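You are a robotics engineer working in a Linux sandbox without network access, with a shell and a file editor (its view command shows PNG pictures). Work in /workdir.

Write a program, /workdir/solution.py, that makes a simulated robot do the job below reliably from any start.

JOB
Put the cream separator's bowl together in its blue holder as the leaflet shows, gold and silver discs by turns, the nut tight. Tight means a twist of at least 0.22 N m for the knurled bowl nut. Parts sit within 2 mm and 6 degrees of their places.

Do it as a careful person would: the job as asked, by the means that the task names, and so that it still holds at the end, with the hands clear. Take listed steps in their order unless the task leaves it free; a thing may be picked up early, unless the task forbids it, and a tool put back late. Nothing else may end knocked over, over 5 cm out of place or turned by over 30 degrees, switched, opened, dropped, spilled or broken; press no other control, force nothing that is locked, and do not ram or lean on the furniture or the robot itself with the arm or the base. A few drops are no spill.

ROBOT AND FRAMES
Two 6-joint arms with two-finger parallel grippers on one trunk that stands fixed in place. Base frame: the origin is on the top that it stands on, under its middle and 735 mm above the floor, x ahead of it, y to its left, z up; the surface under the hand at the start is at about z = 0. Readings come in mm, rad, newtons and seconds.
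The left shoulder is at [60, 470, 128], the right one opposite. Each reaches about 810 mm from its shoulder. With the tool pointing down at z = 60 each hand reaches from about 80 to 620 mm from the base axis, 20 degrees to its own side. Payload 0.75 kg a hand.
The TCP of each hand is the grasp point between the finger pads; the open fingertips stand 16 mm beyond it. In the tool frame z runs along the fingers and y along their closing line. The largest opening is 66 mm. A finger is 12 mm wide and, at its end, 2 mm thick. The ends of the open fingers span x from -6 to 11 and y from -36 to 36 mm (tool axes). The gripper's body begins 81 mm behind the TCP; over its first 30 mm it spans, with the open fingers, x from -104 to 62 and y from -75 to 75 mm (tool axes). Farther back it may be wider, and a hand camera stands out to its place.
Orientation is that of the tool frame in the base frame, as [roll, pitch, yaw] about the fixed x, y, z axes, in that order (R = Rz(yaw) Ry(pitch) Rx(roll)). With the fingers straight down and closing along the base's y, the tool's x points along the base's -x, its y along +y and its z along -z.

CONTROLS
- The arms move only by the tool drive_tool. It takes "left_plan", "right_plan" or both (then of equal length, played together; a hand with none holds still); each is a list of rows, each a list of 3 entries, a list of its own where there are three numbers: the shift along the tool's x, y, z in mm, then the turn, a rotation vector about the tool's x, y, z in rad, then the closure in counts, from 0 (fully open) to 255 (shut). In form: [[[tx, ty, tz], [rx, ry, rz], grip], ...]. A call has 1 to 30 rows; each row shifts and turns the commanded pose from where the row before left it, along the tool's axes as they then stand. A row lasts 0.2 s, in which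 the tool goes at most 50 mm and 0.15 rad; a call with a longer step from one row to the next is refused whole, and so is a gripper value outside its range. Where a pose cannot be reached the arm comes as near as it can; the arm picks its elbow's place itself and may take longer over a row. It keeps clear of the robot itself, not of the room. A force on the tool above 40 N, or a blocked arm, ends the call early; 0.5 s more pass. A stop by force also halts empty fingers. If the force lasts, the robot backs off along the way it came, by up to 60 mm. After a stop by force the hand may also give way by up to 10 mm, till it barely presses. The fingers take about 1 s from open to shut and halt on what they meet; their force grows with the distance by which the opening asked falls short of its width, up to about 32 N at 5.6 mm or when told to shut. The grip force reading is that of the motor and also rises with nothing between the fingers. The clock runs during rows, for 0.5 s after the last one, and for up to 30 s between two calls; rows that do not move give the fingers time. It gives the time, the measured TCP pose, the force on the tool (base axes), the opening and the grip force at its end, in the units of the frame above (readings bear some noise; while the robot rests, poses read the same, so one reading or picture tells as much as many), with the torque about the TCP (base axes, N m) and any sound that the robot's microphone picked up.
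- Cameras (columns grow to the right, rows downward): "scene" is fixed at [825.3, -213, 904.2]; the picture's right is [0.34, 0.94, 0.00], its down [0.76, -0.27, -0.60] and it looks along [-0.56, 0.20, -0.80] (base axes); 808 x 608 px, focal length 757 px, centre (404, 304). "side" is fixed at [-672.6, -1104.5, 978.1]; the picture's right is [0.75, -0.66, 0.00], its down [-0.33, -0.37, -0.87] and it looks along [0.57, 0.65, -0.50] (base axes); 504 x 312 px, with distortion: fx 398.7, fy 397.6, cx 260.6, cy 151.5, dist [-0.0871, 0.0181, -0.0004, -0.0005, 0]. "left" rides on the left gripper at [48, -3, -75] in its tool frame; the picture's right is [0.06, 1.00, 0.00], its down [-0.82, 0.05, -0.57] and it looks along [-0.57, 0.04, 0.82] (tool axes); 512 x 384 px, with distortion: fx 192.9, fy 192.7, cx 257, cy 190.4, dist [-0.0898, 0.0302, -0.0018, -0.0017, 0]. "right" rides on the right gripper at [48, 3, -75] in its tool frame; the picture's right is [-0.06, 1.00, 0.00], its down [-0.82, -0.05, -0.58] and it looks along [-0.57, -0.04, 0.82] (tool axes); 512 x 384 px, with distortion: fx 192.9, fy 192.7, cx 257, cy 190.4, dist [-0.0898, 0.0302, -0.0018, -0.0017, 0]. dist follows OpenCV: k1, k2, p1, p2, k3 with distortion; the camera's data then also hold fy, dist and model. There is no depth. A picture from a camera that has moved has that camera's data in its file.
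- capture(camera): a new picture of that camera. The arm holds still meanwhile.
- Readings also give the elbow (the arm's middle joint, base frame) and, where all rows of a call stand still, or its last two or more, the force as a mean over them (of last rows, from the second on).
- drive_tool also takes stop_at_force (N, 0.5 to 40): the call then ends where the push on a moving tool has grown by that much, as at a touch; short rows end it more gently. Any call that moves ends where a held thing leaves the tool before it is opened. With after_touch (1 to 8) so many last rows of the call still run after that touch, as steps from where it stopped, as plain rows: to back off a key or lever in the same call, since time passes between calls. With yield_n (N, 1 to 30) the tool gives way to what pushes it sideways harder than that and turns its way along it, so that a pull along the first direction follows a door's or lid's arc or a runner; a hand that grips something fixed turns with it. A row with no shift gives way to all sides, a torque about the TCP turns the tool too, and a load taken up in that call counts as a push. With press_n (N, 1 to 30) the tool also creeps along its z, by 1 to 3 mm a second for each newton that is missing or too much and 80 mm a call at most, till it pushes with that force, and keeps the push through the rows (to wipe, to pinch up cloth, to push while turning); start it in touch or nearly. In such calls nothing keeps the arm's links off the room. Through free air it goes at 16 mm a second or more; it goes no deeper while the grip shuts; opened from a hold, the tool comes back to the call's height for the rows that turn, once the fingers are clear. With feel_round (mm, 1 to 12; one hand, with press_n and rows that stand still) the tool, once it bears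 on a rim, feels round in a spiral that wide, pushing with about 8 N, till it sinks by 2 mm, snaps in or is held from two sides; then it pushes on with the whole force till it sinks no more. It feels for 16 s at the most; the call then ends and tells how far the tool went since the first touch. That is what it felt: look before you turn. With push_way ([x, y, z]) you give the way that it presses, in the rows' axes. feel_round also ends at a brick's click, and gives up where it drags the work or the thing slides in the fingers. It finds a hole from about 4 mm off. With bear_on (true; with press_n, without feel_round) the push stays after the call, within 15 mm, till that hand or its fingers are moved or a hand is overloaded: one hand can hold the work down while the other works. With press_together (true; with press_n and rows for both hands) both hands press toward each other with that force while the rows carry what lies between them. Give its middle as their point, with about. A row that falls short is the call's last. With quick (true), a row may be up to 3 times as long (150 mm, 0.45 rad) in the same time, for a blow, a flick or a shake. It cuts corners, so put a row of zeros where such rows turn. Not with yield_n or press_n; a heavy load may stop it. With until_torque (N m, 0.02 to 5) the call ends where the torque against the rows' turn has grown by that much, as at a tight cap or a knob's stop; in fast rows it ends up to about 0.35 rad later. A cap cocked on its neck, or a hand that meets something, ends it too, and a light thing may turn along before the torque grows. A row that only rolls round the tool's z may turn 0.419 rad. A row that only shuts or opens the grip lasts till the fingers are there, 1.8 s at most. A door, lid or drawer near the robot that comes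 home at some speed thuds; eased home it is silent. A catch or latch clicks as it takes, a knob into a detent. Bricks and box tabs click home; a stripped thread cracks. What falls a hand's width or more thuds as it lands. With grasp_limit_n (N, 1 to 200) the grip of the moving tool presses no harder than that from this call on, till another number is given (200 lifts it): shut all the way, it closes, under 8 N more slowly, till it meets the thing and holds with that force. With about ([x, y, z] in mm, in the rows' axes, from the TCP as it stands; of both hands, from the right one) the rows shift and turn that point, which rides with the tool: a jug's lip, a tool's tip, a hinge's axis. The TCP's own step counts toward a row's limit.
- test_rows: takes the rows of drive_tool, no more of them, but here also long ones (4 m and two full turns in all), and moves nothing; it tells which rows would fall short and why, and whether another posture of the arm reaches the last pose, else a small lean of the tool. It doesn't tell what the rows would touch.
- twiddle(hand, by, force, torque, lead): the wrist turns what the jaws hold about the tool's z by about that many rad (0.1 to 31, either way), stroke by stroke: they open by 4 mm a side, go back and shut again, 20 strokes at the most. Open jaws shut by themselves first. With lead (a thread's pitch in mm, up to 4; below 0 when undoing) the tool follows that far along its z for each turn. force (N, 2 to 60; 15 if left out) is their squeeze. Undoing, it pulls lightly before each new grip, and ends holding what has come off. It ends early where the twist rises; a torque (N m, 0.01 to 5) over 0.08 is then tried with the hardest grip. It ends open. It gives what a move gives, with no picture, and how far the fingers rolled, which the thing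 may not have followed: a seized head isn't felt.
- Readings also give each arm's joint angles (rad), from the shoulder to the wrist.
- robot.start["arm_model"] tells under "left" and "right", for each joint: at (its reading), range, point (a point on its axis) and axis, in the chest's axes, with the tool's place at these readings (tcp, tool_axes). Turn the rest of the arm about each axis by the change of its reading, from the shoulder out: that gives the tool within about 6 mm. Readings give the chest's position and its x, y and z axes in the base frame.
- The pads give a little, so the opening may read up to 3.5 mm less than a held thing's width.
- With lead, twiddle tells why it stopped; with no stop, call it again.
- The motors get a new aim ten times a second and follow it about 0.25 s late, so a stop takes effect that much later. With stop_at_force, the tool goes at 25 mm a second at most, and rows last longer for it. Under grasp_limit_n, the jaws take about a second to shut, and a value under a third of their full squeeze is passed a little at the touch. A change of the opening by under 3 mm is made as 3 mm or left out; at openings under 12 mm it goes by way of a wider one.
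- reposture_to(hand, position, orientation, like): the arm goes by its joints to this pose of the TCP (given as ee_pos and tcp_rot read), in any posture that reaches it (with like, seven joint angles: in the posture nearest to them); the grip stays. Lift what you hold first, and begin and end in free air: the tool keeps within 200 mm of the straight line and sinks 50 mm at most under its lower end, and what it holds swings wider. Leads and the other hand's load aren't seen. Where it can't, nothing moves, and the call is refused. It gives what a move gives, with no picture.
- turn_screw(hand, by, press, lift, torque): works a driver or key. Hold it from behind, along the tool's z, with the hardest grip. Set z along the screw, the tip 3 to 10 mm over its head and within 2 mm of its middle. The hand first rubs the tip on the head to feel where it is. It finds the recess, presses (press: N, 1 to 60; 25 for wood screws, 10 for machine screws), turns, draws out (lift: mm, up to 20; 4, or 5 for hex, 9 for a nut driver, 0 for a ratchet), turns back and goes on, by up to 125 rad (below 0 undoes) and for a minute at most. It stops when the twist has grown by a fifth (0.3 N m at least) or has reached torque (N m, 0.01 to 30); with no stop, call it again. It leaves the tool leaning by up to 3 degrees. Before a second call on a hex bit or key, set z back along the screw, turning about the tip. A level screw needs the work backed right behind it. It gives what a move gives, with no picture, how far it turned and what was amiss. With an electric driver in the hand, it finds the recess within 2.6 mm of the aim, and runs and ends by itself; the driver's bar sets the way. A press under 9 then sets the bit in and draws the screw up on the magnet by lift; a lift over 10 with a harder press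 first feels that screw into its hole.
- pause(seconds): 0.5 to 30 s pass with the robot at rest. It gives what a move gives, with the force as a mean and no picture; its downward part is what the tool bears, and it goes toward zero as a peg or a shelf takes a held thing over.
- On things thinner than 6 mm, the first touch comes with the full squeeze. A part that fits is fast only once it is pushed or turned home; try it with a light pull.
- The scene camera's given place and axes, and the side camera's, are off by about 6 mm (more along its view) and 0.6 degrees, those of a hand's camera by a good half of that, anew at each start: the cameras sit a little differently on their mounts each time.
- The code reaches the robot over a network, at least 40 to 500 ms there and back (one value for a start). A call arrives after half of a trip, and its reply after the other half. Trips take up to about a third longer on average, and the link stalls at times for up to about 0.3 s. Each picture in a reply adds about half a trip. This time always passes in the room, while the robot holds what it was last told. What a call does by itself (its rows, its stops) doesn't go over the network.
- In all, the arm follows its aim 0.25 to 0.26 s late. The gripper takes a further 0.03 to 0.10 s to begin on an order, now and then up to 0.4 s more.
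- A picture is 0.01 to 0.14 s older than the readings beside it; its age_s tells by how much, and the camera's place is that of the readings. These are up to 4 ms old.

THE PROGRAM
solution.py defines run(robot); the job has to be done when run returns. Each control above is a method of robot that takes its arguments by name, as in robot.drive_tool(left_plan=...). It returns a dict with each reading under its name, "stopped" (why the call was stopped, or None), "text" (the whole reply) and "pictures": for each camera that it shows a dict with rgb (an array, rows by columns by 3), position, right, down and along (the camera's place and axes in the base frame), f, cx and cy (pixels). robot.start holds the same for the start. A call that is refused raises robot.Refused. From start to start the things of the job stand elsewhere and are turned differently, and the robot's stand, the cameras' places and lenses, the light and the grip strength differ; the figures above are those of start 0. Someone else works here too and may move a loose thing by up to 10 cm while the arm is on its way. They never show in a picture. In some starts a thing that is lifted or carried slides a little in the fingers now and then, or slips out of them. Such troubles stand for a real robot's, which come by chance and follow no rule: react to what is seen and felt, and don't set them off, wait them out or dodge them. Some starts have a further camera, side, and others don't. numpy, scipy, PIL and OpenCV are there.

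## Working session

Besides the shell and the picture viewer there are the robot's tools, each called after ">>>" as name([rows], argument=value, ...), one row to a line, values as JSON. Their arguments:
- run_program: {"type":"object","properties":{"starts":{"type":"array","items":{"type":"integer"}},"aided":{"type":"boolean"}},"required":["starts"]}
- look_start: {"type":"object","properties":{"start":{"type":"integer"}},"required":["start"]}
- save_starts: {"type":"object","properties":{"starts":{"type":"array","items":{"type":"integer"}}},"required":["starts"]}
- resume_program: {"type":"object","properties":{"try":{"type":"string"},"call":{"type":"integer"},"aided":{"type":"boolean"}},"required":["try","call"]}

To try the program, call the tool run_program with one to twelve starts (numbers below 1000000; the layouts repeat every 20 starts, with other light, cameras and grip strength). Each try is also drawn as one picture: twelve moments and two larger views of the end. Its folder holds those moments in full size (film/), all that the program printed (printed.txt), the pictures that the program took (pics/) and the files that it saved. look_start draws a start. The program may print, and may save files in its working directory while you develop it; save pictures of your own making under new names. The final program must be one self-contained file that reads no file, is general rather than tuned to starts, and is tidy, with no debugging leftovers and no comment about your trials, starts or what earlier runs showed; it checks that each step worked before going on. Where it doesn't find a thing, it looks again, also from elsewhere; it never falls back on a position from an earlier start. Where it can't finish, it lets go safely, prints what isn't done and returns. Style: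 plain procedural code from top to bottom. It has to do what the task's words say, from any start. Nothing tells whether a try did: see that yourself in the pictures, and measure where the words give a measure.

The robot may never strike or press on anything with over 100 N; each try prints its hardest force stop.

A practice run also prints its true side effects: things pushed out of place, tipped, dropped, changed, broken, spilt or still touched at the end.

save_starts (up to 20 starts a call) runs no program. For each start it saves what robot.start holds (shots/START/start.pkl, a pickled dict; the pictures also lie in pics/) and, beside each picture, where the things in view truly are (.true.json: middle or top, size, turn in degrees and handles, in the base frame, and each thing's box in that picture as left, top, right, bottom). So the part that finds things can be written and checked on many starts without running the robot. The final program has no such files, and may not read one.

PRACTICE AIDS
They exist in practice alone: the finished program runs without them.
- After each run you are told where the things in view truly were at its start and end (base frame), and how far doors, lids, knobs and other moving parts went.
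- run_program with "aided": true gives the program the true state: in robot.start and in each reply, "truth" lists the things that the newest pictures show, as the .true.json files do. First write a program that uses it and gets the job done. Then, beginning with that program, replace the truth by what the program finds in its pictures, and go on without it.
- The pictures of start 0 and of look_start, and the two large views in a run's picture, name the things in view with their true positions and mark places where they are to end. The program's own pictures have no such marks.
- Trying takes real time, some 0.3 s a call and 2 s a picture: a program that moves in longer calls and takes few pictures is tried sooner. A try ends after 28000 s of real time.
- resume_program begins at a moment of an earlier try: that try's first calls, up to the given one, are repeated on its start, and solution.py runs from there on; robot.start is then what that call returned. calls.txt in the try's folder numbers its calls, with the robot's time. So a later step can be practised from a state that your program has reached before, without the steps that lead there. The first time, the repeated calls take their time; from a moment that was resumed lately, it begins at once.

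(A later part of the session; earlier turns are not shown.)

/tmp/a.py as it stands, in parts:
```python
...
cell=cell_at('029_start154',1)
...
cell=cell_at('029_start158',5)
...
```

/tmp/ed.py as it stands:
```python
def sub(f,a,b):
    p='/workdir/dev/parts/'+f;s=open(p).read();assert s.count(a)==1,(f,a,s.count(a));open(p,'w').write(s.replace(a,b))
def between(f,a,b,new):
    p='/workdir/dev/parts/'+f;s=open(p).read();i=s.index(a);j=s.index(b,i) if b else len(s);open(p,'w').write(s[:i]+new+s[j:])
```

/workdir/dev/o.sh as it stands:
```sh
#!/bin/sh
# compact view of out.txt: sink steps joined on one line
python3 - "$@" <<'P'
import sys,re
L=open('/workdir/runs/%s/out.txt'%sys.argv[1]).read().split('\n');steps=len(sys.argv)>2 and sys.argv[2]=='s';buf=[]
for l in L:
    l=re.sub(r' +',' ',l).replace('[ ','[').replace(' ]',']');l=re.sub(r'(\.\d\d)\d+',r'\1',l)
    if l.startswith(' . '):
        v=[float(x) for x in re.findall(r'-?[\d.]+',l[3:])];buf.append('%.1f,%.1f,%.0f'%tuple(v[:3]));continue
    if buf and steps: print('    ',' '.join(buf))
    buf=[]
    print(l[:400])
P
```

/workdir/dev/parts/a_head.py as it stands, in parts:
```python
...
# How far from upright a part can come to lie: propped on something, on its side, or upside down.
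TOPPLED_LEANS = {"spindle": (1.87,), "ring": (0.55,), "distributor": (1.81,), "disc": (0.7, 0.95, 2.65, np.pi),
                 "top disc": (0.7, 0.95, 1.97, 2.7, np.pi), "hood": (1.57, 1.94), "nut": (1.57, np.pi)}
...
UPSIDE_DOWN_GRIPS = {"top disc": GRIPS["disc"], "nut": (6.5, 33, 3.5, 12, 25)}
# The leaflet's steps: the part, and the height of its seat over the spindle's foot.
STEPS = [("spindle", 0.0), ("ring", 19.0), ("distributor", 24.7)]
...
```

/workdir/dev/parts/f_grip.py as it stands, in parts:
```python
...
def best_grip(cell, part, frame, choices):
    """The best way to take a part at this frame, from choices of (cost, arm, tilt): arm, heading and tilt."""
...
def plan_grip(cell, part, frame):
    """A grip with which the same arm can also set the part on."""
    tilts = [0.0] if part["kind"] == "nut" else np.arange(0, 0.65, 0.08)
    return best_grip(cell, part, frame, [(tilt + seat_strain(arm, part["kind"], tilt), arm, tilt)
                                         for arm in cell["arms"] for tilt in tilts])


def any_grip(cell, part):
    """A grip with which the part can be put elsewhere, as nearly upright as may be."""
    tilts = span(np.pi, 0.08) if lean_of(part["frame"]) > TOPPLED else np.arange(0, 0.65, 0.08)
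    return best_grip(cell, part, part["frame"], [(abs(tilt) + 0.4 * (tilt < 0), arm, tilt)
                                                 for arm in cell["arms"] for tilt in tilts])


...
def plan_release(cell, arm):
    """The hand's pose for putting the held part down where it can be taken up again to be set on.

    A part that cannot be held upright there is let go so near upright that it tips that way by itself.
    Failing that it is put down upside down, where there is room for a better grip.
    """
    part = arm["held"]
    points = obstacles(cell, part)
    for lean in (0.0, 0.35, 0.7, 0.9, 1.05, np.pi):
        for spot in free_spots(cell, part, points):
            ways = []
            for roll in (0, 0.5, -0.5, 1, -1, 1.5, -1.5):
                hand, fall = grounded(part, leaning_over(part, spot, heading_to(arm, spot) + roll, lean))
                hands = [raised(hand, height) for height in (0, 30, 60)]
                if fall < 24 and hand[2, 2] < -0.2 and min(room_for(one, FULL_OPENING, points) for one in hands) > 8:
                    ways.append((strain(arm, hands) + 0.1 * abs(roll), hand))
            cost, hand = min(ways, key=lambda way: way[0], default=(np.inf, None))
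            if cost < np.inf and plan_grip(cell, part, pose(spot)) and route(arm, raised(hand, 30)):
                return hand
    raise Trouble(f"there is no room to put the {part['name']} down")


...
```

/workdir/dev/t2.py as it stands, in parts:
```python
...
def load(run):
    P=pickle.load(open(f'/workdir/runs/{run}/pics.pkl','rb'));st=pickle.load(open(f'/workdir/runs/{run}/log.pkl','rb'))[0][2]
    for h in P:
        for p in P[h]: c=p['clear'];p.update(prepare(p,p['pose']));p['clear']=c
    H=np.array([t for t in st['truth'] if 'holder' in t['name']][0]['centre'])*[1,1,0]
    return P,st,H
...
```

```bash
cat > /tmp/e4.py <<'E'
from ed import *
sub('f_grip.py','(abs(tilt) + 0.4 * (tilt < 0), arm, tilt)','(2 * abs(tilt + 0.0), arm, tilt)')
sub('f_grip.py','''    return best_grip(cell, part, part["frame"], [(2 * abs(tilt + 0.0), arm, tilt)
                                                 for arm in cell["arms"] for tilt in tilts])''','''    choices = [(2 * abs(tilt) + 0.3 * (tilt < 0), arm, tilt) for arm in cell["arms"] for tilt in tilts]
    return best_grip(cell, part, part["frame"], choices)''')
sub('f_grip.py','(0.0, 0.35, 0.7, 0.9, 1.05, np.pi)','(0.0, 0.35, 0.7, 0.9, 1.05, 1.16, np.pi)')
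sub('f_grip.py','fall < 24 and','fall < 28 and')
sub('a_head.py','"spindle": (1.87,)','"spindle": (0.47, 1.87)')
sub('a_head.py','''TOPPLED_LEANS = {"spindle": (0.47, 1.87), "ring": (0.55,), "distributor": (1.81,), "disc": (0.7, 0.95, 2.65, np.pi),
                 "top disc": (0.7, 0.95, 1.97, 2.7, np.pi), "hood": (1.57, 1.94), "nut": (1.57, np.pi)}''','''TOPPLED_LEANS = {"spindle": (0.47, 1.87), "ring": (0.55,), "distributor": (1.81,), "disc": (0.7, 0.95, 2.65, np.pi),
                 "top disc": (0.7, 0.95, 1.97, 2.7, np.pi), "hood": (1.57, 1.94), "nut": (1.57, np.pi)}''')
E
cd /tmp; python3 e4.py; sh /workdir/dev/build.sh; python3 a.py | cut -c1-150; cp /workdir/dev/inject.py /workdir/solution.py
```

```text
('right', (-1.5707963267948966, np.float64(0.64))) 0.4841177463531494
gold disc 0.95 direct left tau 0.64 hand tilt 0.31 [ 0.87  0.18  2.03 -0.19  0.68 -2.49] 0.9s
gold disc 0.7 direct right tau 0.00 hand tilt 0.70 [ 1.22  0.81  1.1  -0.78  1.07  1.57] 0.6s
gold disc 3.14  left tau -2.72 hand tilt 0.42 [ 0.97  0.43  1.7   0.4   0.71 -0.82] 9.4s
    release [-100.   84.   21.] lean 3.14 hand tilt 0.42 fall 0 [1.19 0.39 1.76 0.04 0.59 0.01] 3.7s
gold disc 3.14  right tau -2.16 hand tilt 0.98 [ 1.45  0.4   2.09 -1.92  0.58  2.43] 0.6s
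    release [   8. -221.   51.] lean 1.16 hand tilt 1.00 fall 19 [0.06 0.42 1.95 0.76 1.49 0.67] 8.9s
gold disc 3.14  left tau -2.88 hand tilt 0.26 [ 0.74  0.26  1.93 -0.21  0.79  0.92] 15.7s
    release [-100.   84.   21.] lean 3.14 hand tilt 0.26 fall 0 [1.19 0.47 1.6  0.04 0.84 0.01] 3.3s
gold disc 3.14  right tau -2.16 hand tilt 0.98 [ 1.45  0.4   2.09 -1.92  0.58  2.43] 0.7s
    release [   8. -221.   51.] lean 1.16 hand tilt 1.00 fall 19 [0.06 0.42 1.95 0.76 1.49 0.67] 8.6s
hood 1.57  right tau -0.56 hand tilt 1.01 [ 0.25 -0.02  2.76  1.58  0.92 -2.61] 0.3s
    release [-100.  -96.    9.] lean 0.00 hand tilt 0.56 fall 0 [ 1.17  0.4   1.62 -0.23  1.64 -0.29] 0.5s
nut 3.14  right tau -2.16 hand tilt 0.98 [ 1.5  -0.08  2.98 -1.52  0.97  2.9 ] 0.6s
    release [-88. -89.  49.] lean 1.16 hand tilt 1.00 fall 26 [ 1.34  0.63  1.55 -0.6   1.79 -0.5 ] 9.9s
top disc 3.14  left tau -2.32 hand tilt 0.82 [ 0.32  0.28  2.09  1.21  0.87 -2.09] 8.1s
    release [-100.   84.   35.] lean 3.14 hand tilt 0.82 fall 0 [ 1.19  0.29  2.09  0.09 -0.03 -0.04] 4.4s
top disc 3.14  right tau -2.16 hand tilt 0.98 [ 1.45  0.37  2.09 -1.86  0.56  2.36] 0.8s
    release [  -3. -226.   51.] lean 1.16 hand tilt 1.00 fall 19 [0.05 0.4  1.98 0.74 1.49 0.65] 9.8s
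top disc 1.97 NO GRIP
spindle 1.87  right tau 2.08 hand tilt 0.21 [ 0.53  0.33  1.82 -0.12  0.78  0.41] 1.1s
    release [ 67. 108.  28.] lean 0.90 hand tilt 1.18 fall 0 [ 1.19  0.89  1.08 -1.33  1.15  1.9 ] 6.2s
distributor 1.81  right tau 1.76 hand tilt 0.05 [ 0.1   0.04  2.25 -0.07  0.88 -0.59] 0.4s
    release [-115.   71.   25.] lean 0.70 hand tilt 1.06 fall 0 [ 1.45  0.36  2.04 -1.86  0.63  2.35] 1.9s
```

```bash
cat > /tmp/e5.py <<'E'
from ed import *
sub('f_grip.py','''    tilts = [0.0] if part["kind"] == "nut" else np.arange(0, 0.65, 0.08)
''','''    tilts = np.arange(0, MOST_TILTS.get(part["kind"], 0.65), 0.08)
''')
sub('a_head.py','''# The leaflet's steps''','''MOST_TILTS = {"nut": 0.01, "ring": 0.33}
# The leaflet's steps''')
E
cd /tmp; python3 e5.py; sh /workdir/dev/build.sh; grep -h "pick ring" /workdir/runs/02[789]*/out.txt | awk '{print $3,$5}' | sort | uniq -c
```

```text
     13 right 0.0
      5 right 0.08
      8 right 0.24
      3 right 0.4
```

>>> run_program(starts=[114,103,107,111,116,118], aided=true)

```text
start 114: the program ran to its end; ended at 2144 s after 1125 calls; force stops 0; side effects: none; picture: runs/030_start114/film.png
truly, at the start (base frame, mm): bowl spindle middle [371.0, -130.0, 64.0], turned 143.0 degrees; sealing ring middle [415.0, -260.0, 22.0], turned -90.0 degrees; milk distributor middle [491.0, -264.0, 39.0], turned -76.0 degrees; pipped disc middle [340.0, 270.0, 32.0], turned -90.0 degrees; plain disc middle [250.0, 185.0, 32.0], turned -90.0 degrees; pipped disc middle [250.0, 355.0, 32.0], turned -90.0 degrees; plain disc middle [340.0, 185.0, 32.0], turned -90.0 degrees; pipped disc middle [430.0, 270.0, 32.0], turned -90.0 degrees; plain disc middle [340.0, 355.0, 32.0], turned -90.0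 degrees; pipped disc middle [430.0, 185.0, 32.0], turned -90.0 degrees; plain disc middle [250.0, 270.0, 32.0], turned -90.0 degrees; necked top disc middle [430.0, 355.0, 39.0], turned -90.0 degrees; bowl hood middle [264.0, -188.0, 46.0], turned -170.0 degrees; knurled bowl nut middle [296.0, -407.0, 18.0], turned 131.0 degrees; separator bowl holder middle [335.0, 15.0, 24.0], turned -90.0 degrees; separator parts board middle [345.0, 15.0, 20.0], turned -90.0 degrees
truly, at the end (base frame, mm): bowl spindle middle [335.0, 15.0, 83.0], turned -180.0 degrees; sealing ring middle [334.0, 14.0, 50.0], turned -119.0 degrees; milk distributor middle [335.0, 15.0, 83.0], turned 178.0 degrees; pipped disc middle [335.0, 15.0, 82.0], turned -93.0 degrees; plain disc middle [334.0, 15.0, 77.0], turned -92.0 degrees; pipped disc middle [335.0, 15.0, 91.0], turned -134.0 degrees; plain disc middle [335.0, 15.0, 68.0], turned -104.0 degrees; pipped disc middle [335.0, 15.0, 73.0], turned -115.0 degrees; plain disc middle [334.0, 15.0, 95.0], turned -128.0 degrees; pipped disc middle [335.0, 15.0, 64.0], turned 61.0 degrees; plain disc middle [334.0, 15.0, 86.0], turned -104.0 degrees; necked top disc middle [334.0, 15.0, 107.0], turned -175.0 degrees; bowl hood middle [334.0, 16.0, 89.0], turned -167.0 degrees; knurled bowl nut middle [186.0, -14.0, 13.0], turned -153.0 degrees; separator parts board middle [345.0, 15.0, 20.0], turned -90.0 degrees; separator bowl holder middle [335.0, 15.0, 24.0], turned -90.0 degrees
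None calls 1126 cpu 421

start 103: the program ran to its end; ended at 537 s after 172 calls; force stops 0; side effects: none; picture: runs/030_start103/film.png
truly, at the start (base frame, mm): bowl spindle middle [459.0, -94.0, 64.0], turned -40.0 degrees; sealing ring middle [415.0, -310.0, 22.0], turned -90.0 degrees; milk distributor middle [307.0, -433.0, 39.0], turned 68.0 degrees; pipped disc middle [340.0, 220.0, 32.0], turned -90.0 degrees; plain disc middle [250.0, 135.0, 32.0], turned -90.0 degrees; pipped disc middle [250.0, 305.0, 32.0], turned -90.0 degrees; plain disc middle [340.0, 135.0, 32.0], turned -90.0 degrees; pipped disc middle [430.0, 220.0, 32.0], turned -90.0 degrees; plain disc middle [340.0, 305.0, 32.0], turned -90.0 degrees; pipped disc middle [430.0, 135.0, 32.0], turned -90.0 degrees; plain disc middle [250.0, 220.0, 32.0], turned -90.0 degrees; necked top disc middle [430.0, 305.0, 39.0], turned -90.0 degrees; bowl hood middle [222.0, -207.0, 46.0], turned -67.0 degrees; knurled bowl nut middle [292.0, -302.0, 18.0], turned 45.0 degrees; separator bowl holder middle [335.0, -35.0, 24.0], turned -90.0 degrees; separator parts board middle [345.0, -35.0, 20.0], turned -90.0 degrees
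truly, at the end (base frame, mm): bowl spindle middle [521.0, -67.0, 54.0], turned 5.0 degrees; sealing ring middle [415.0, -310.0, 22.0], turned -90.0 degrees; milk distributor middle [307.0, -433.0, 39.0], turned 68.0 degrees; pipped disc middle [340.0, 220.0, 32.0], turned -90.0 degrees; plain disc middle [250.0, 135.0, 32.0], turned -90.0 degrees; pipped disc middle [250.0, 305.0, 32.0], turned -90.0 degrees; plain disc middle [340.0, 135.0, 32.0], turned -90.0 degrees; pipped disc middle [430.0, 220.0, 32.0], turned -90.0 degrees; plain disc middle [340.0, 305.0, 32.0], turned -90.0 degrees; pipped disc middle [430.0, 135.0, 32.0], turned -90.0 degrees; plain disc middle [250.0, 220.0, 32.0], turned -90.0 degrees; necked top disc middle [430.0, 305.0, 39.0], turned -90.0 degrees; bowl hood middle [222.0, -207.0, 46.0], turned -67.0 degrees; knurled bowl nut middle [292.0, -302.0, 18.0], turned 45.0 degrees; separator bowl holder middle [335.0, -35.0, 24.0], turned -90.0 degrees; separator parts board middle [345.0, -35.0, 20.0], turned -90.0 degrees
None calls 173 cpu 1200

start 107: the program ran to its end; ended at 538 s after 285 calls; force stops 0; side effects: none; picture: runs/030_start107/film.png
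truly, at the start (base frame, mm): bowl spindle middle [415.0, -255.0, 64.0], turned -90.0 degrees; sealing ring middle [415.0, -360.0, 22.0], turned -90.0 degrees; milk distributor middle [317.0, -309.0, 39.0], turned 143.0 degrees; pipped disc middle [340.0, 170.0, 32.0], turned -90.0 degrees; plain disc middle [250.0, 85.0, 32.0], turned -90.0 degrees; pipped disc middle [250.0, 255.0, 32.0], turned -90.0 degrees; plain disc middle [340.0, 85.0, 32.0], turned -90.0 degrees; pipped disc middle [430.0, 170.0, 32.0], turned -90.0 degrees; plain disc middle [340.0, 255.0, 32.0], turned -90.0 degrees; pipped disc middle [430.0, 85.0, 32.0], turned -90.0 degrees; plain disc middle [250.0, 170.0, 32.0], turned -90.0 degrees; necked top disc middle [430.0, 255.0, 39.0], turned -90.0 degrees; bowl hood middle [175.0, -241.0, 43.0], turned -26.0 degrees; knurled bowl nut middle [289.0, -430.0, 18.0], turned -64.0 degrees; separator bowl holder middle [335.0, -85.0, 24.0], turned -90.0 degrees; separator parts board middle [345.0, -85.0, 20.0], turned -90.0 degrees
truly, at the end (base frame, mm): bowl spindle middle [335.0, -85.0, 83.0], turned -90.0 degrees; sealing ring middle [400.0, -371.0, 19.0], turned -80.0 degrees; milk distributor middle [233.0, -2.0, 39.0], turned 179.0 degrees; pipped disc middle [340.0, 170.0, 32.0], turned -90.0 degrees; plain disc middle [250.0, 85.0, 32.0], turned -90.0 degrees; pipped disc middle [250.0, 255.0, 32.0], turned -90.0 degrees; plain disc middle [340.0, 85.0, 32.0], turned -90.0 degrees; pipped disc middle [430.0, 170.0, 32.0], turned -90.0 degrees; plain disc middle [340.0, 255.0, 32.0], turned -90.0 degrees; pipped disc middle [430.0, 85.0, 32.0], turned -90.0 degrees; plain disc middle [250.0, 170.0, 32.0], turned -90.0 degrees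; necked top disc middle [430.0, 255.0, 39.0], turned -90.0 degrees; bowl hood middle [175.0, -241.0, 43.0], turned -26.0 degrees; knurled bowl nut middle [220.0, -63.0, 18.0], turned -48.0 degrees; separator bowl holder middle [335.0, -85.0, 24.0], turned -90.0 degrees; separator parts board middle [345.0, -85.0, 20.0], turned -90.0 degrees
None calls 286 cpu 140

start 111: the program ran to its end; ended at 590 s after 265 calls; force stops 0; side effects: none; picture: runs/030_start111/film.png
truly, at the start (base frame, mm): bowl spindle middle [452.0, -179.0, 64.0], turned -20.0 degrees; sealing ring middle [415.0, -360.0, 22.0], turned -90.0 degrees; milk distributor middle [508.0, -463.0, 36.0], turned 55.0 degrees; pipped disc middle [340.0, 170.0, 32.0], turned -90.0 degrees; plain disc middle [250.0, 85.0, 32.0], turned -90.0 degrees; pipped disc middle [250.0, 255.0, 32.0], turned -90.0 degrees; plain disc middle [340.0, 85.0, 32.0], turned -90.0 degrees; pipped disc middle [430.0, 170.0, 32.0], turned -90.0 degrees; plain disc middle [340.0, 255.0, 32.0], turned -90.0 degrees; pipped disc middle [430.0, 85.0, 32.0], turned -90.0 degrees; plain disc middle [250.0, 170.0, 32.0], turned -90.0 degrees; necked top disc middle [430.0, 255.0, 39.0], turned -90.0 degrees; bowl hood middle [245.0, -215.0, 46.0], turned 95.0 degrees; knurled bowl nut middle [288.0, -511.0, 18.0], turned -77.0 degrees; separator bowl holder middle [335.0, -85.0, 24.0], turned -90.0 degrees; separator parts board middle [345.0, -85.0, 20.0], turned -90.0 degrees
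truly, at the end (base frame, mm): bowl spindle middle [335.0, -86.0, 83.0], turned 0.0 degrees; sealing ring middle [334.0, -86.0, 50.0], turned -128.0 degrees; milk distributor middle [574.0, -358.0, 17.0], turned -64.0 degrees; pipped disc middle [340.0, 170.0, 32.0], turned -90.0 degrees; plain disc middle [250.0, 85.0, 32.0], turned -90.0 degrees; pipped disc middle [250.0, 255.0, 32.0], turned -90.0 degrees; plain disc middle [340.0, 85.0, 32.0], turned -90.0 degrees; pipped disc middle [430.0, 170.0, 32.0], turned -90.0 degrees; plain disc middle [340.0, 255.0, 32.0], turned -90.0 degrees; pipped disc middle [430.0, 85.0, 32.0], turned -90.0 degrees; plain disc middle [250.0, 170.0, 32.0], turned -90.0 degrees; necked top disc middle [430.0, 255.0, 39.0], turned -90.0 degrees; bowl hood middle [245.0, -215.0, 46.0], turned 95.0 degrees; knurled bowl nut middle [288.0, -511.0, 18.0], turned -77.0 degrees; separator bowl holder middle [335.0, -85.0, 24.0], turned -90.0 degrees; separator parts board middle [345.0, -85.0, 20.0], turned -90.0 degrees
None calls 266 cpu 289

start 116: the program ran to its end; ended at 1797 s after 855 calls; force stops 0; side effects: none; picture: runs/030_start116/film.png
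truly, at the start (base frame, mm): bowl spindle middle [358.0, -110.0, 64.0], turned -16.0 degrees; sealing ring middle [415.0, -260.0, 22.0], turned -90.0 degrees; milk distributor middle [473.0, -390.0, 39.0], turned 90.0 degrees; pipped disc middle [340.0, 270.0, 32.0], turned -90.0 degrees; plain disc middle [250.0, 185.0, 32.0], turned -90.0 degrees; pipped disc middle [250.0, 355.0, 32.0], turned -90.0 degrees; plain disc middle [340.0, 185.0, 32.0], turned -90.0 degrees; pipped disc middle [430.0, 270.0, 32.0], turned -90.0 degrees; plain disc middle [340.0, 355.0, 32.0], turned -90.0 degrees; pipped disc middle [430.0, 185.0, 32.0], turned -90.0 degrees; plain disc middle [250.0, 270.0, 32.0], turned -90.0 degrees; necked top disc middle [430.0, 355.0, 39.0], turned -90.0 degrees; bowl hood middle [219.0, -189.0, 46.0], turned -158.0 degrees; knurled bowl nut middle [280.0, -350.0, 18.0], turned -110.0 degrees; separator bowl holder middle [335.0, 15.0, 24.0], turned -90.0 degrees; separator parts board middle [345.0, 15.0, 20.0], turned -90.0 degrees
truly, at the end (base frame, mm): bowl spindle middle [335.0, 15.0, 83.0], turned 0.0 degrees; sealing ring middle [334.0, 14.0, 50.0], turned -120.0 degrees; milk distributor middle [335.0, 14.0, 83.0], turned 136.0 degrees; pipped disc middle [335.0, 14.0, 73.0], turned -117.0 degrees; plain disc middle [335.0, 14.0, 77.0], turned 100.0 degrees; pipped disc middle [335.0, 15.0, 82.0], turned -116.0 degrees; plain disc middle [335.0, 15.0, 68.0], turned -161.0 degrees; pipped disc middle [542.0, 259.0, 6.0], turned -23.0 degrees; plain disc middle [335.0, 15.0, 86.0], turned -128.0 degrees; pipped disc middle [336.0, 14.0, 64.0], turned 43.0 degrees; plain disc middle [245.0, 261.0, 31.0], turned -107.0 degrees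; necked top disc middle [430.0, 355.0, 39.0], turned -90.0 degrees; bowl hood middle [219.0, -189.0, 46.0], turned -158.0 degrees; knurled bowl nut middle [280.0, -350.0, 18.0], turned -110.0 degrees; separator parts board middle [345.0, 15.0, 20.0], turned -90.0 degrees; separator bowl holder middle [335.0, 15.0, 24.0], turned -90.0 degrees
None calls 856 cpu 657

start 118: the program ran to its end; ended at 2949 s after 1343 calls; force stops 0; side effects: none; picture: runs/030_start118/film.png
truly, at the start (base frame, mm): bowl spindle middle [474.0, -259.0, 64.0], turned 98.0 degrees; sealing ring middle [415.0, -360.0, 22.0], turned -90.0 degrees; milk distributor middle [342.0, -487.0, 39.0], turned 135.0 degrees; pipped disc middle [340.0, 170.0, 32.0], turned -90.0 degrees; plain disc middle [250.0, 85.0, 32.0], turned -90.0 degrees; pipped disc middle [250.0, 255.0, 32.0], turned -90.0 degrees; plain disc middle [340.0, 85.0, 32.0], turned -90.0 degrees; pipped disc middle [430.0, 170.0, 32.0], turned -90.0 degrees; plain disc middle [340.0, 255.0, 32.0], turned -90.0 degrees; pipped disc middle [430.0, 85.0, 32.0], turned -90.0 degrees; plain disc middle [250.0, 170.0, 32.0], turned -90.0 degrees; necked top disc middle [430.0, 255.0, 39.0], turned -90.0 degrees; bowl hood middle [237.0, -262.0, 46.0], turned 16.0 degrees; knurled bowl nut middle [301.0, -360.0, 18.0], turned 18.0 degrees; separator bowl holder middle [335.0, -85.0, 24.0], turned -90.0 degrees; separator parts board middle [345.0, -85.0, 20.0], turned -90.0 degrees
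truly, at the end (base frame, mm): bowl spindle middle [335.0, -85.0, 83.0], turned 90.0 degrees; sealing ring middle [334.0, -85.0, 50.0], turned -53.0 degrees; milk distributor middle [335.0, -84.0, 83.0], turned 139.0 degrees; pipped disc middle [416.0, 19.0, 15.0], turned 77.0 degrees; plain disc middle [335.0, -85.0, 78.0], turned -105.0 degrees; pipped disc middle [250.0, 255.0, 32.0], turned -90.0 degrees; plain disc middle [334.0, -85.0, 69.0], turned -179.0 degrees; pipped disc middle [336.0, -84.0, 73.0], turned -99.0 degrees; plain disc middle [340.0, 255.0, 32.0], turned -90.0 degrees; pipped disc middle [335.0, -85.0, 64.0], turned -163.0 degrees; plain disc middle [250.0, 170.0, 32.0], turned -90.0 degrees; necked top disc middle [236.0, -1.0, 22.0], turned -97.0 degrees; bowl hood middle [237.0, -262.0, 46.0], turned 16.0 degrees; knurled bowl nut middle [301.0, -360.0, 18.0], turned 18.0 degrees; separator bowl holder middle [335.0, -85.0, 24.0], turned -90.0 degrees; separator parts board middle [345.0, -85.0, 20.0], turned -90.0 degrees
None calls 1344 cpu 479
```

```bash
cd /workdir; cat > dev/s.sh <<'E'
#!/bin/sh
sh /workdir/dev/o.sh $1 | grep -E "^(DROP|STOCK|Trying|Stopped|put|The |Trace|#|pick|=====)" | grep -v thud | sed -e 's/Trying again: /T: /' -e 's/stopped in row/row/' -e 's/; the commanded.*//' | awk '/^=====/{h=$0;n=0;next} /^pick/{if(n==0){p=$0;next}} {if(n==0){print h; if(p)print p;p=""};n=1;print}' | cut -c1-${2:-170}
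E
for s in 103 107 111; do echo "######## $s"; sh dev/s.sh 030_start$s | head -32; done
```

```text
######## 103
===== 0 spindle # 42
pick spindle right 0.78 0.16 [124.31 -58.83 8.21] 0.0
DROP spindle [60. -17. 127.] -> [(['parts', 'board'], [10, 0, 20], 0), (['bowl', 'holder'], [0, 0, 24], 0)]
T: the spindle is not in the hand.
STOCK 1 spindle [-60. 10. 257.] []
STOCK 2 spindle [0. 280.] []
STOCK 3 spindle [0. -280.] []
STOCK 4 spindle [0. 280.] []
STOCK 5 spindle [0. -280.] []
STOCK 6 spindle [0. 280.] []
STOCK 7 spindle [0. -280.] []
STOCK 8 spindle [0. 280.] []
STOCK 9 spindle [0. -280.] []
Stopped: no spindle was found. Not done: set the spindle on, set the ring on, set the distributor on, set the gold disc on, set the silver disc on, set the gold disc on, 
######## 107
===== 0 spindle # 42
pick spindle right 0.58 0.0 [80.34 -169.69 8.51] 0.00
DROP spindle [105. -201. 94.] -> [(['bowl', 'spindle'], [102, -200, 64], 0), (['sealing', 'ring'], [80, -275, 22], 0)]
T: the spindle is not in the hand.
STOCK 1 spindle [-59. 56. 249.] [('spindle', [101.0, -198.0, 65.0], 2, 0.77)]
pick spindle right 0.39 0.0 [101.93 -199.57 8.82] 0.00
===== 1 ring # 122
pick ring right 1.57 0.0 [80.15 -275.24 18.95] 0.0
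DROP ring [70. -288. 93.] -> [(['sealing', 'ring'], [66, -282, 20], 18), (['milk', 'distributor'], [-18, -224, 39], 0)]
T: the ring is not on the bowl.
STOCK 2 ring [0. 0. 57.] []
STOCK 3 ring [0. 280.] []
STOCK 4 ring [0. -280.] [('ring', [66.0, -282.0, 20.0], 17, 0.8)]
pick distributor right 0.58 0.0 [-18.08 -223.7 9.2] 0.0
put [-98.98 85.92 63.68] 1.21 0.00 0.0
pick nut right 0.98 0.0 [-45.93 -345.01 8.65] 0.0
put [-115.19 22.8 28.78] 1.19 0.00 0.0
T: the ring is out of reach.
STOCK 5 ring [66. -282. 20.] [('ring', [66.0, -282.0, 20.0], 16, 0.81)]
T: the ring is out of reach.
STOCK 6 ring [66. -282. 20.] [('ring', [66.0, -282.0, 20.0], 17, 0.83)]
T: the ring is out of reach.
STOCK 7 ring [66. -282. 20.] [('ring', [66.0, -282.0, 21.0], 18, 0.85)]
T: the ring is out of reach.
STOCK 8 ring [66. -282. 21.] [('ring', [66.0, -282.0, 20.0], 18, 0.85)]
T: the ring is out of reach.
STOCK 9 ring [66. -282. 20.] [('ring', [66.0, -282.0, 20.0], 19, 0.83)]
pick ring right -1.57 0.64 [66.9 -281.73 17.13] 0.29
#282 STOPPED row 7 (right hand): the held thing left the tool
T: the ring is not in the hand.
Stopped: the ring could not be set on. Not done: set the ring on, set the distributor on, set the gold disc on, set the silver disc on, set the gold disc on, set the silv
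######## 111
===== 0 spindle # 42
pick spindle right 0.19 0.0 [117.27 -93.84 8.73] 0.00
DROP spindle [111. -153. 147.] -> [(['bowl', 'spindle'], [110, -140, 64], 0), (['sealing', 'ring'], [80, -275, 22], 0)]
T: the spindle is not in the hand.
STOCK 1 spindle [-59. 57. 251.] [('spindle', [111.0, -140.0, 62.0], 0, 0.64)]
pick spindle right 0.19 0.0 [110.3 -139.24 8.82] 0.00
===== 2 distributor # 165
pick distributor right -0.39 0.0 [164.05 -377.83 8.34] 0.32
DROP distributor [165. -352. 77.] -> [(['milk', 'distributor'], [239, -273, 17], 104), (['bowl', 'nut'], [-47, -426, 18], 0)]
T: the distributor is not on the bowl.
STOCK 2 distributor [-12. -9. 87.] [('distributor', [5.0, 174.0, 47.0], 3, 0.51)]
T: the distributor is not where it was.
STOCK 3 distributor [5. 174. 47.] []
STOCK 4 distributor [0. 280.] []
STOCK 5 distributor [0. -280.] [('distributor', [239.0, -273.0, 18.0], 105, 0.68)]
T: the distributor is out of reach.
STOCK 6 distributor [239. -273. 18.] [('distributor', [240.0, -273.0, 16.0], 103, 0.74)]
T: the distributor is out of reach.
STOCK 7 distributor [240. -273. 16.] [('distributor', [240.0, -273.0, 17.0], 103, 0.71)]
T: the distributor is out of reach.
STOCK 8 distributor [240. -273. 17.] [('distributor', [240.0, -273.0, 17.0], 104, 0.72)]
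T: the distributor is out of reach.
STOCK 9 distributor [240. -273. 17.] [('distributor', [240.0, -273.0, 17.0], 103, 0.74)]
T: the distributor is out of reach.
Stopped: the distributor could not be set on. Not done: set the distributor on, set the gold disc on, set the silver disc on, set the gold disc on, set the silver disc on
```

```bash
cd /workdir; for s in 114 116; do echo "######## $s"; sh dev/s.sh 030_start$s 150 | head -75; done
```

```text
######## 114
===== 0 spindle # 42
pick spindle right 0.78 0.24 [36.28 -144.66 8.53] 0.00
DROP spindle [32. -225. 96.] -> [(['bowl', 'spindle'], [29, -238, 64], 0), (['sealing', 'ring'], [80, -275, 22], 0)]
T: the spindle is not in the hand.
STOCK 1 spindle [-59. -42. 251.] [('spindle', [29.0, -237.0, 64.0], 0, 0.75)]
pick spindle right 0.58 0.24 [29.82 -237.33 8.8] 0.00
===== 1 ring # 129
pick distributor right 2.94 0.0 [156.12 -279.56 8.92] 0.00
put [-98.48 -9.99 63.45] 1.21 0.00 0.0
pick ring right 1.57 0.24 [80.17 -275.28 18.82] 0.0
===== 2 distributor # 196
pick distributor left -2.35 0.24 [-101.05 -15.27 9.35] 0.00
DROP distributor [-120. -21. 126.] -> [(['milk', 'distributor'], [-105, -4, 39], 0), (['sealing', 'ring'], [-1, -1, 50], 0)]
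T: the distributor is not on the bowl.
STOCK 2 distributor [-7. 0. 90.] [('distributor', [-104.0, -5.0, 40.0], 0, 0.83)]
pick distributor left -1.17 0.24 [-104.59 -4.57 9.39] 0.00
===== 3 gold disc # 284
pick gold disc left -0.58 0.16 [94.92 170.07 26.06] 0.0
DROP gold disc [68. 185. 114.] -> [(['pipped', 'disc'], [75, 178, 30], 40), (['plain', 'disc'], [5, 170, 32], 0)]
T: the gold disc is not on the bowl.
STOCK 3 disc [0. -0. 60.] [('gold disc', [76.0, 179.0, 27.0], 38, 0.69)]
pick gold disc left 2.55 0.64 [78.08 176.96 24.64] 0.71
===== 4 silver disc # 366
pick silver disc left -0.78 0.0 [4.73 170.08 26.59] 0.0
put [-100.62 -14.54 27.68] -2.70 0.00 0.0
T: the silver disc is out of reach.
STOCK 4 disc [36. 53. 15.] [('silver disc', [-84.0, 169.0, 33.0], 0, 0.89)]
pick silver disc left -0.19 0.08 [-98.99 -12.91 9.16] 0.0
DROP silver disc [-106. 2. 101.] -> [(['plain', 'disc'], [-106, 5, 15], 0), (['sealing', 'ring'], [-1, 0, 50], 0)]
T: the silver disc is not on the bowl.
STOCK 5 disc [-1. 1. 131.] [('silver disc', [-105.0, 5.0, 16.0], 0, 0.7)]
pick silver disc left -2.74 0.08 [-105.87 5.58 9.54] 0.0
===== 5 gold disc # 492
pick gold disc left -0.58 0.16 [4.77 255.05 26.62] 0.0
DROP gold disc [21. 235. 106.] -> [(['pipped', 'disc'], [14, 243, 31], 44), (['pipped', 'disc'], [95, 255, 32], 0)]
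T: the gold disc is not on the bowl.
STOCK 6 disc [-1. 1. 131.] []
pick gold disc left -0.58 0.08 [94.57 254.98 26.51] 0.0
===== 7 gold disc # 634
pick gold disc left -0.58 0.16 [-85.22 339.71 26.28] 0.0
DROP gold disc [-61. 332. 99.] -> [(['pipped', 'disc'], [-66, 335, 30], 39), (['plain', 'disc'], [5, 340, 32], 0)]
T: the gold disc is not on the bowl.
STOCK 7 disc [-1. 1. 132.] []
STOCK 8 disc [0. 280.] [('gold disc', [-66.0, 335.0, 30.0], 40, 0.74), ('gold disc', [14.0, 243.0, 31.0], 44, 0.61)]
pick gold disc left -0.19 0.4 [11.67 246.4 26.84] 0.78
===== 11 top disc # 851
pick top disc left -0.39 0.16 [94.72 339.86 26.75] 0.0
DROP top disc [133. 358. 105.] -> [(['top', 'disc'], [133, 359, 22], 0), (['bowl', 'leaflet'], [287, 24, 133], 0)]
T: the top disc is not on the bowl.
STOCK 9 top disc [-2. 2. 114.] []
STOCK 10 top disc [0. 280.] [('top disc', [132.0, 359.0, 23.0], 1, 0.77)]
T: the top disc is not where it was.
STOCK 11 top disc [132. 359. 23.] [('top disc', [120.0, 387.0, 22.0], 0, 0.89)]
pick top disc left 0.39 0.16 [119.03 386.89 10.12] 0.0
===== 13 nut # 987
pick nut right 0.19 0.0 [-39.01 -421.93 8.89] 0.0
put [-114.76 -15.94 28.32] 1.74 0.02 0.0
pick nut left -3.14 0.0 [-117.01 -14.36 9.85] 0.0
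DROP nut [-158. -29. 90.] -> [(['bowl', 'nut'], [-149, -29, 13], 31), (['sealing', 'ring'], [-1, -1, 50], 0)]
T: the nut is not on the bowl.
STOCK 12 nut [3. -1. 150.] []
STOCK 13 nut [0. 280.] [('nut', [-166.0, 470.0, 13.0], 89, 0.53)]
T: the nut is not where it was.
STOCK 14 nut [-166. 470. 13.] [('nut', [-93.0, 543.0, 17.0], 104, 0.52)]
T: the nut is not where it was.
STOCK 15 nut [-93. 543. 17.] [('nut', [-136.0, 391.0, 27.0], 95, 0.6)]
T: the nut is not where it was.
STOCK 16 nut [-136. 391. 27.] [('nut', [-138.0, 417.0, 28.0], 84, 0.54)]
T: the nut is not where it was.
STOCK 17 nut [-136. 415. 22.] []
STOCK 18 nut [0. 280.] [('nut', [-165.0, 466.0, 13.0], 88, 0.54)]
T: the nut is not where it was.
STOCK 19 nut [-165. 466. 13.] [('nut', [-136.0, 365.0, 23.0], 97, 0.59)]
pick nut left 0.0 0.88 [-126.86 367.17 26.08] 1.74
T: the nut could not be reached.
######## 116
===== 0 spindle # 42
pick spindle right 0.78 0.24 [23.36 -124.59 8.79] 0.00
DROP spindle [12. -110. 127.] -> [(['bowl', 'spindle'], [15, -113, 64], 0), (['parts', 'board'], [10, 0, 20], 0)]
T: the spindle is not in the hand.
STOCK 1 spindle [-60. -45. 255.] [('spindle', [16.0, -112.0, 63.0], 0, 0.74)]
pick spindle right 0.98 0.24 [15.81 -112.08 9.01] 0.00
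===== 3 gold disc # 226
pick gold disc left -0.58 0.16 [95.08 170.29 25.88] 0.0
DROP gold disc [60. 153. 111.] -> [(['pipped', 'disc'], [57, 149, 15], 0), (['plain', 'disc'], [5, 170, 32], 0)]
T: the gold disc is not on the bowl.
STOCK 2 disc [-1. 0. 142.] [('gold disc', [57.0, 150.0, 15.0], 1, 0.9)]
pick gold disc left 0.0 0.24 [56.82 149.51 8.94] 0.0
pick gold disc left 0.0 0.24 [56.81 149.54 8.97] 0.0
===== 4 silver disc # 324
pick silver disc left -0.78 0.16 [5.02 170.35 26.23] 0.0
DROP silver disc [34. 186. 95.] -> [(['plain', 'disc'], [35, 184, 27], 30), (['pipped', 'disc'], [5, 255, 32], 0)]
T: the silver disc is not on the bowl.
STOCK 3 disc [-1. 1. 139.] [('silver disc', [35.0, 185.0, 26.0], 30, 0.71)]
pick silver disc left 0.39 0.16 [31.49 182.89 22.13] 0.51
pick silver disc left 0.39 0.16 [31.5 182.91 22.38] 0.51
===== 6 silver disc # 467
pick silver disc left -0.98 0.16 [-85.06 170.51 26.52] 0.0
DROP silver disc [-94. 183. 94.] -> [(['plain', 'disc'], [-88, 180, 31], 48), (['plain', 'disc'], [-85, 255, 32], 0)]
T: the silver disc is not on the bowl.
STOCK 4 disc [-1. 0. 143.] [('silver disc', [-151.0, -98.0, 37.0], 61, 0.5)]
T: the silver disc is not where it was.
STOCK 5 disc [-151. -98. 37.] [('silver disc', [20.0, 60.0, 28.0], 53, 0.64)]
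T: the silver disc is out of reach.
STOCK 6 disc [20. 60. 28.] [('silver disc', [-88.0, 180.0, 31.0], 48, 0.72)]
pick silver disc left 0.19 0.48 [-86.19 175.61 28.24] 0.84
pick silver disc left 0.19 0.48 [-86.35 175.2 28.57] 0.84
===== 7 gold disc # 579
pick gold disc left -0.58 0.16 [95.11 255.24 25.83] 0.0
DROP gold disc [133. 258. 110.] -> [(['pipped', 'disc'], [207, 244, 6], 0), (['top', 'disc'], [95, 340, 39], 0)]
T: the gold disc is not on the bowl.
STOCK 7 disc [-1. 0. 137.] []
pick gold disc left -0.58 0.16 [-85.22 340.18 25.62] 0.0
===== 8 silver disc # 661
pick silver disc left -0.78 0.16 [-85.23 255.54 26.48] 0.0
DROP silver disc [-81. 241. 96.] -> [(['plain', 'disc'], [-90, 246, 31], 47), (['plain', 'disc'], [5, 340, 32], 0)]
T: the silver disc is not on the bowl.
STOCK 8 disc [-1. 0. 137.] [('gold disc', [168.0, -171.0, 17.0], 44, 0.5)]
pick silver disc left -0.39 0.16 [5.02 340.23 26.17] 0.0
===== 9 gold disc # 742
T: the gold disc is not where it was.
STOCK 9 disc [168. -171. 17.] []
STOCK 10 disc [0. 280.] [('silver disc', [-90.0, 246.0, 32.0], 47, 0.67)]
STOCK 11 disc [0. -280.] [('gold disc', [-215.0, -378.0, 23.0], 56, 0.53)]
T: the gold disc is not where it was.
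STOCK 12 disc [-215. -378. 23.] []
STOCK 13 disc [0. 280.] []
STOCK 14 disc [0. -280.] [('gold disc', [-212.0, -382.0, 22.0], 55, 0.51)]
T: the gold disc is not where it was.
STOCK 15 disc [-212. -382. 22.] []
STOCK 16 disc [0. 280.] [('gold disc', [206.0, 244.0, 7.0], 1, 0.73)]
T: the gold disc is out of reach.
STOCK 17 disc [206. 244. 7.] [('gold disc', [206.0, 244.0, 5.0], 6, 0.76)]
T: the gold disc is out of reach.
STOCK 18 disc [206. 244. 5.] [('gold disc', [207.0, 244.0, 6.0], 1, 0.91)]
T: the gold disc is out of reach.
STOCK 19 disc [207. 244. 6.] [('gold disc', [207.0, 244.0, 5.0], 0, 0.91)]
T: the gold disc is out of reach.
Stopped: the gold disc could not be set on. Not done: set the gold disc on, set the silver disc on, set the top disc on, set the hood on, set the nut 
```

```bash
cd /workdir; sh dev/s.sh 030_start118 130 | grep -v "^pick" | cut -c1-110 | head -70; python3 - <<'E'
import glob,json,numpy as np
seen={}
for f in sorted(glob.glob('shots/*/pics/000_scene.true.json')+glob.glob('shots/*/*scene*.true.json')):
    T=json.load(open(f));T=T if isinstance(T,list) else T.get('things',T.get('truth'))
    H=[t for t in T if 'holder' in t['name']][0]['centre']
    for t in T:
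        if 'leaflet' in t['name']: seen[(H[1],tuple(t['centre']),tuple(t['size']),t['yaw'],t.get('tilt'),tuple(t.get('foot_top_z',())))]=f
for k in list(seen)[:22]: print(k)
E
```

```text
===== 1 ring # 93
DROP ring [104. -273. 118.] -> [(['sealing', 'ring'], [78, -346, 12], 180), (['bowl', 'nut'], [-34, -275, 18],
T: the ring is not on the bowl.
STOCK 1 ring [-0. 0. 57.] [('ring', [74.0, -333.0, 19.0], 2, 0.51)]
===== 4 silver disc # 288
#325 STOPPED row 4 (right hand): the held thing left the tool
T: the silver disc is not on its seat.
===== 5 gold disc # 410
DROP gold disc [27. 279. 101.] -> [(['pipped', 'disc'], [55, 314, 15], 180), (['plain', 'disc'], [5, 340, 32],
T: the gold disc is not on the bowl.
STOCK 2 disc [0. -2. 69.] [('gold disc', [54.0, 313.0, 23.0], 9, 0.62)]
T: the gold disc did not go on.
===== 6 silver disc # 516
T: the silver disc could not be reached.
STOCK 3 disc [-85. 170. 32.] [('silver disc', [-85.0, 170.0, 32.0], 0, 0.79)]
===== 7 gold disc # 585
T: the gold disc is not where it was.
STOCK 4 disc [54. 313. 23.] [('gold disc', [55.0, 313.0, 15.0], 171, 0.75)]
put [-98.72 81.52 39.4] -0.70 0.01 0.0
put [-39.97 120.52 33.] -1.56 0.10 3.13
STOCK 5 disc [-40. 121. 15.] [('gold disc', [-41.0, 123.0, 24.0], 5, 0.68)]
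T: the gold disc is not where it was.
STOCK 6 disc [-41. 123. 24.] [('gold disc', [-41.0, 123.0, 24.0], 5, 0.68)]
T: the gold disc is not where it was.
STOCK 7 disc [-41. 123. 24.] [('gold disc', [-40.0, 122.0, 15.0], 178, 0.75)]
put [93.12 110.12 30.85] -1.37 0.83 3.10
STOCK 8 disc [95. 101. 15.] [('gold disc', [95.0, 101.0, 14.0], 178, 0.8)]
put [44.59 124.85 31.11] -0.41 0.57 3.12
STOCK 9 disc [49. 123. 15.] [('gold disc', [49.0, 122.0, 15.0], 178, 0.77)]
put [44.34 125.08 30.85] -0.41 0.56 3.14
STOCK 10 disc [51. 124. 15.] [('gold disc', [51.0, 125.0, 15.0], 180, 0.82)]
put [44.46 124.99 31.68] -0.41 0.56 3.13
STOCK 11 disc [50. 123. 15.] [('gold disc', [50.0, 123.0, 15.0], 179, 0.82)]
put [45.28 124.7 31.03] -0.41 0.56 3.13
STOCK 12 disc [51. 123. 15.] [('gold disc', [50.0, 124.0, 15.0], 178, 0.79)]
put [81.87 108.66 30.93] -1.89 0.64 3.13
T: the gold disc is out of reach.
STOCK 13 disc [80. 102. 15.] [('gold disc', [80.0, 105.0, 15.0], 179, 0.81)]
STOCK 14 disc [80. 102. 15.] []
put [81.81 108.55 30.9] -1.89 0.75 3.12
STOCK 15 disc [80. 101. 15.] [('gold disc', [80.0, 102.0, 14.0], 178, 0.81)]
T: the gold disc could not be reached.
STOCK 16 disc [80. 102. 15.] [('gold disc', [80.0, 102.0, 14.0], 178, 0.8)]
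put [81.77 108.48 31.29] -1.89 0.67 3.11
STOCK 17 disc [81. 101. 15.] [('gold disc', [81.0, 103.0, 15.0], 178, 0.81)]
put [46.12 124.23 31.9] -0.41 0.65 3.12
STOCK 18 disc [49. 122. 15.] [('gold disc', [50.0, 122.0, 15.0], 179, 0.78)]
put [46.95 123.91 30.93] -0.41 0.56 3.13
STOCK 19 disc [50. 122. 15.] [('gold disc', [50.0, 123.0, 15.0], 179, 0.78)]
put [81.7 108.27 30.82] -1.89 0.64 3.14
STOCK 20 disc [80. 103. 15.] [('gold disc', [79.0, 105.0, 15.0], 178, 0.8)]
T: the gold disc could not be reached.
STOCK 21 disc [79. 104. 15.] [('gold disc', [79.0, 105.0, 15.0], 178, 0.79)]
put [82. 108.89 31.1] -1.89 0.66 3.12
STOCK 22 disc [81. 104. 15.] [('gold disc', [81.0, 105.0, 14.0], 178, 0.8)]
put [81.9 108.22 30.84] -1.89 0.66 3.13
STOCK 23 disc [79. 103. 15.] [('gold disc', [79.0, 104.0, 15.0], 178, 0.8)]
put [82.19 109.3 30.83] -1.89 0.65 3.13
STOCK 24 disc [79. 102. 15.] [('gold disc', [79.0, 103.0, 15.0], 178, 0.82)]
put [45.45 124.39 32.6] -0.41 0.65 3.11
STOCK 25 disc [51. 121. 15.] [('gold disc', [51.0, 122.0, 15.0], 178, 0.77)]
put [82.38 109.56 31.04] -1.89 0.65 3.12
STOCK 26 disc [81. 104. 15.] [('gold disc', [79.0, 106.0, 15.0], 178, 0.81)]
put [81.54 108.15 33.08] -1.89 0.74 3.11
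T: the gold disc is out of reach.
Stopped: the gold disc could not be set on. Not done: set the gold disc on, set the silver disc on, set the go
```

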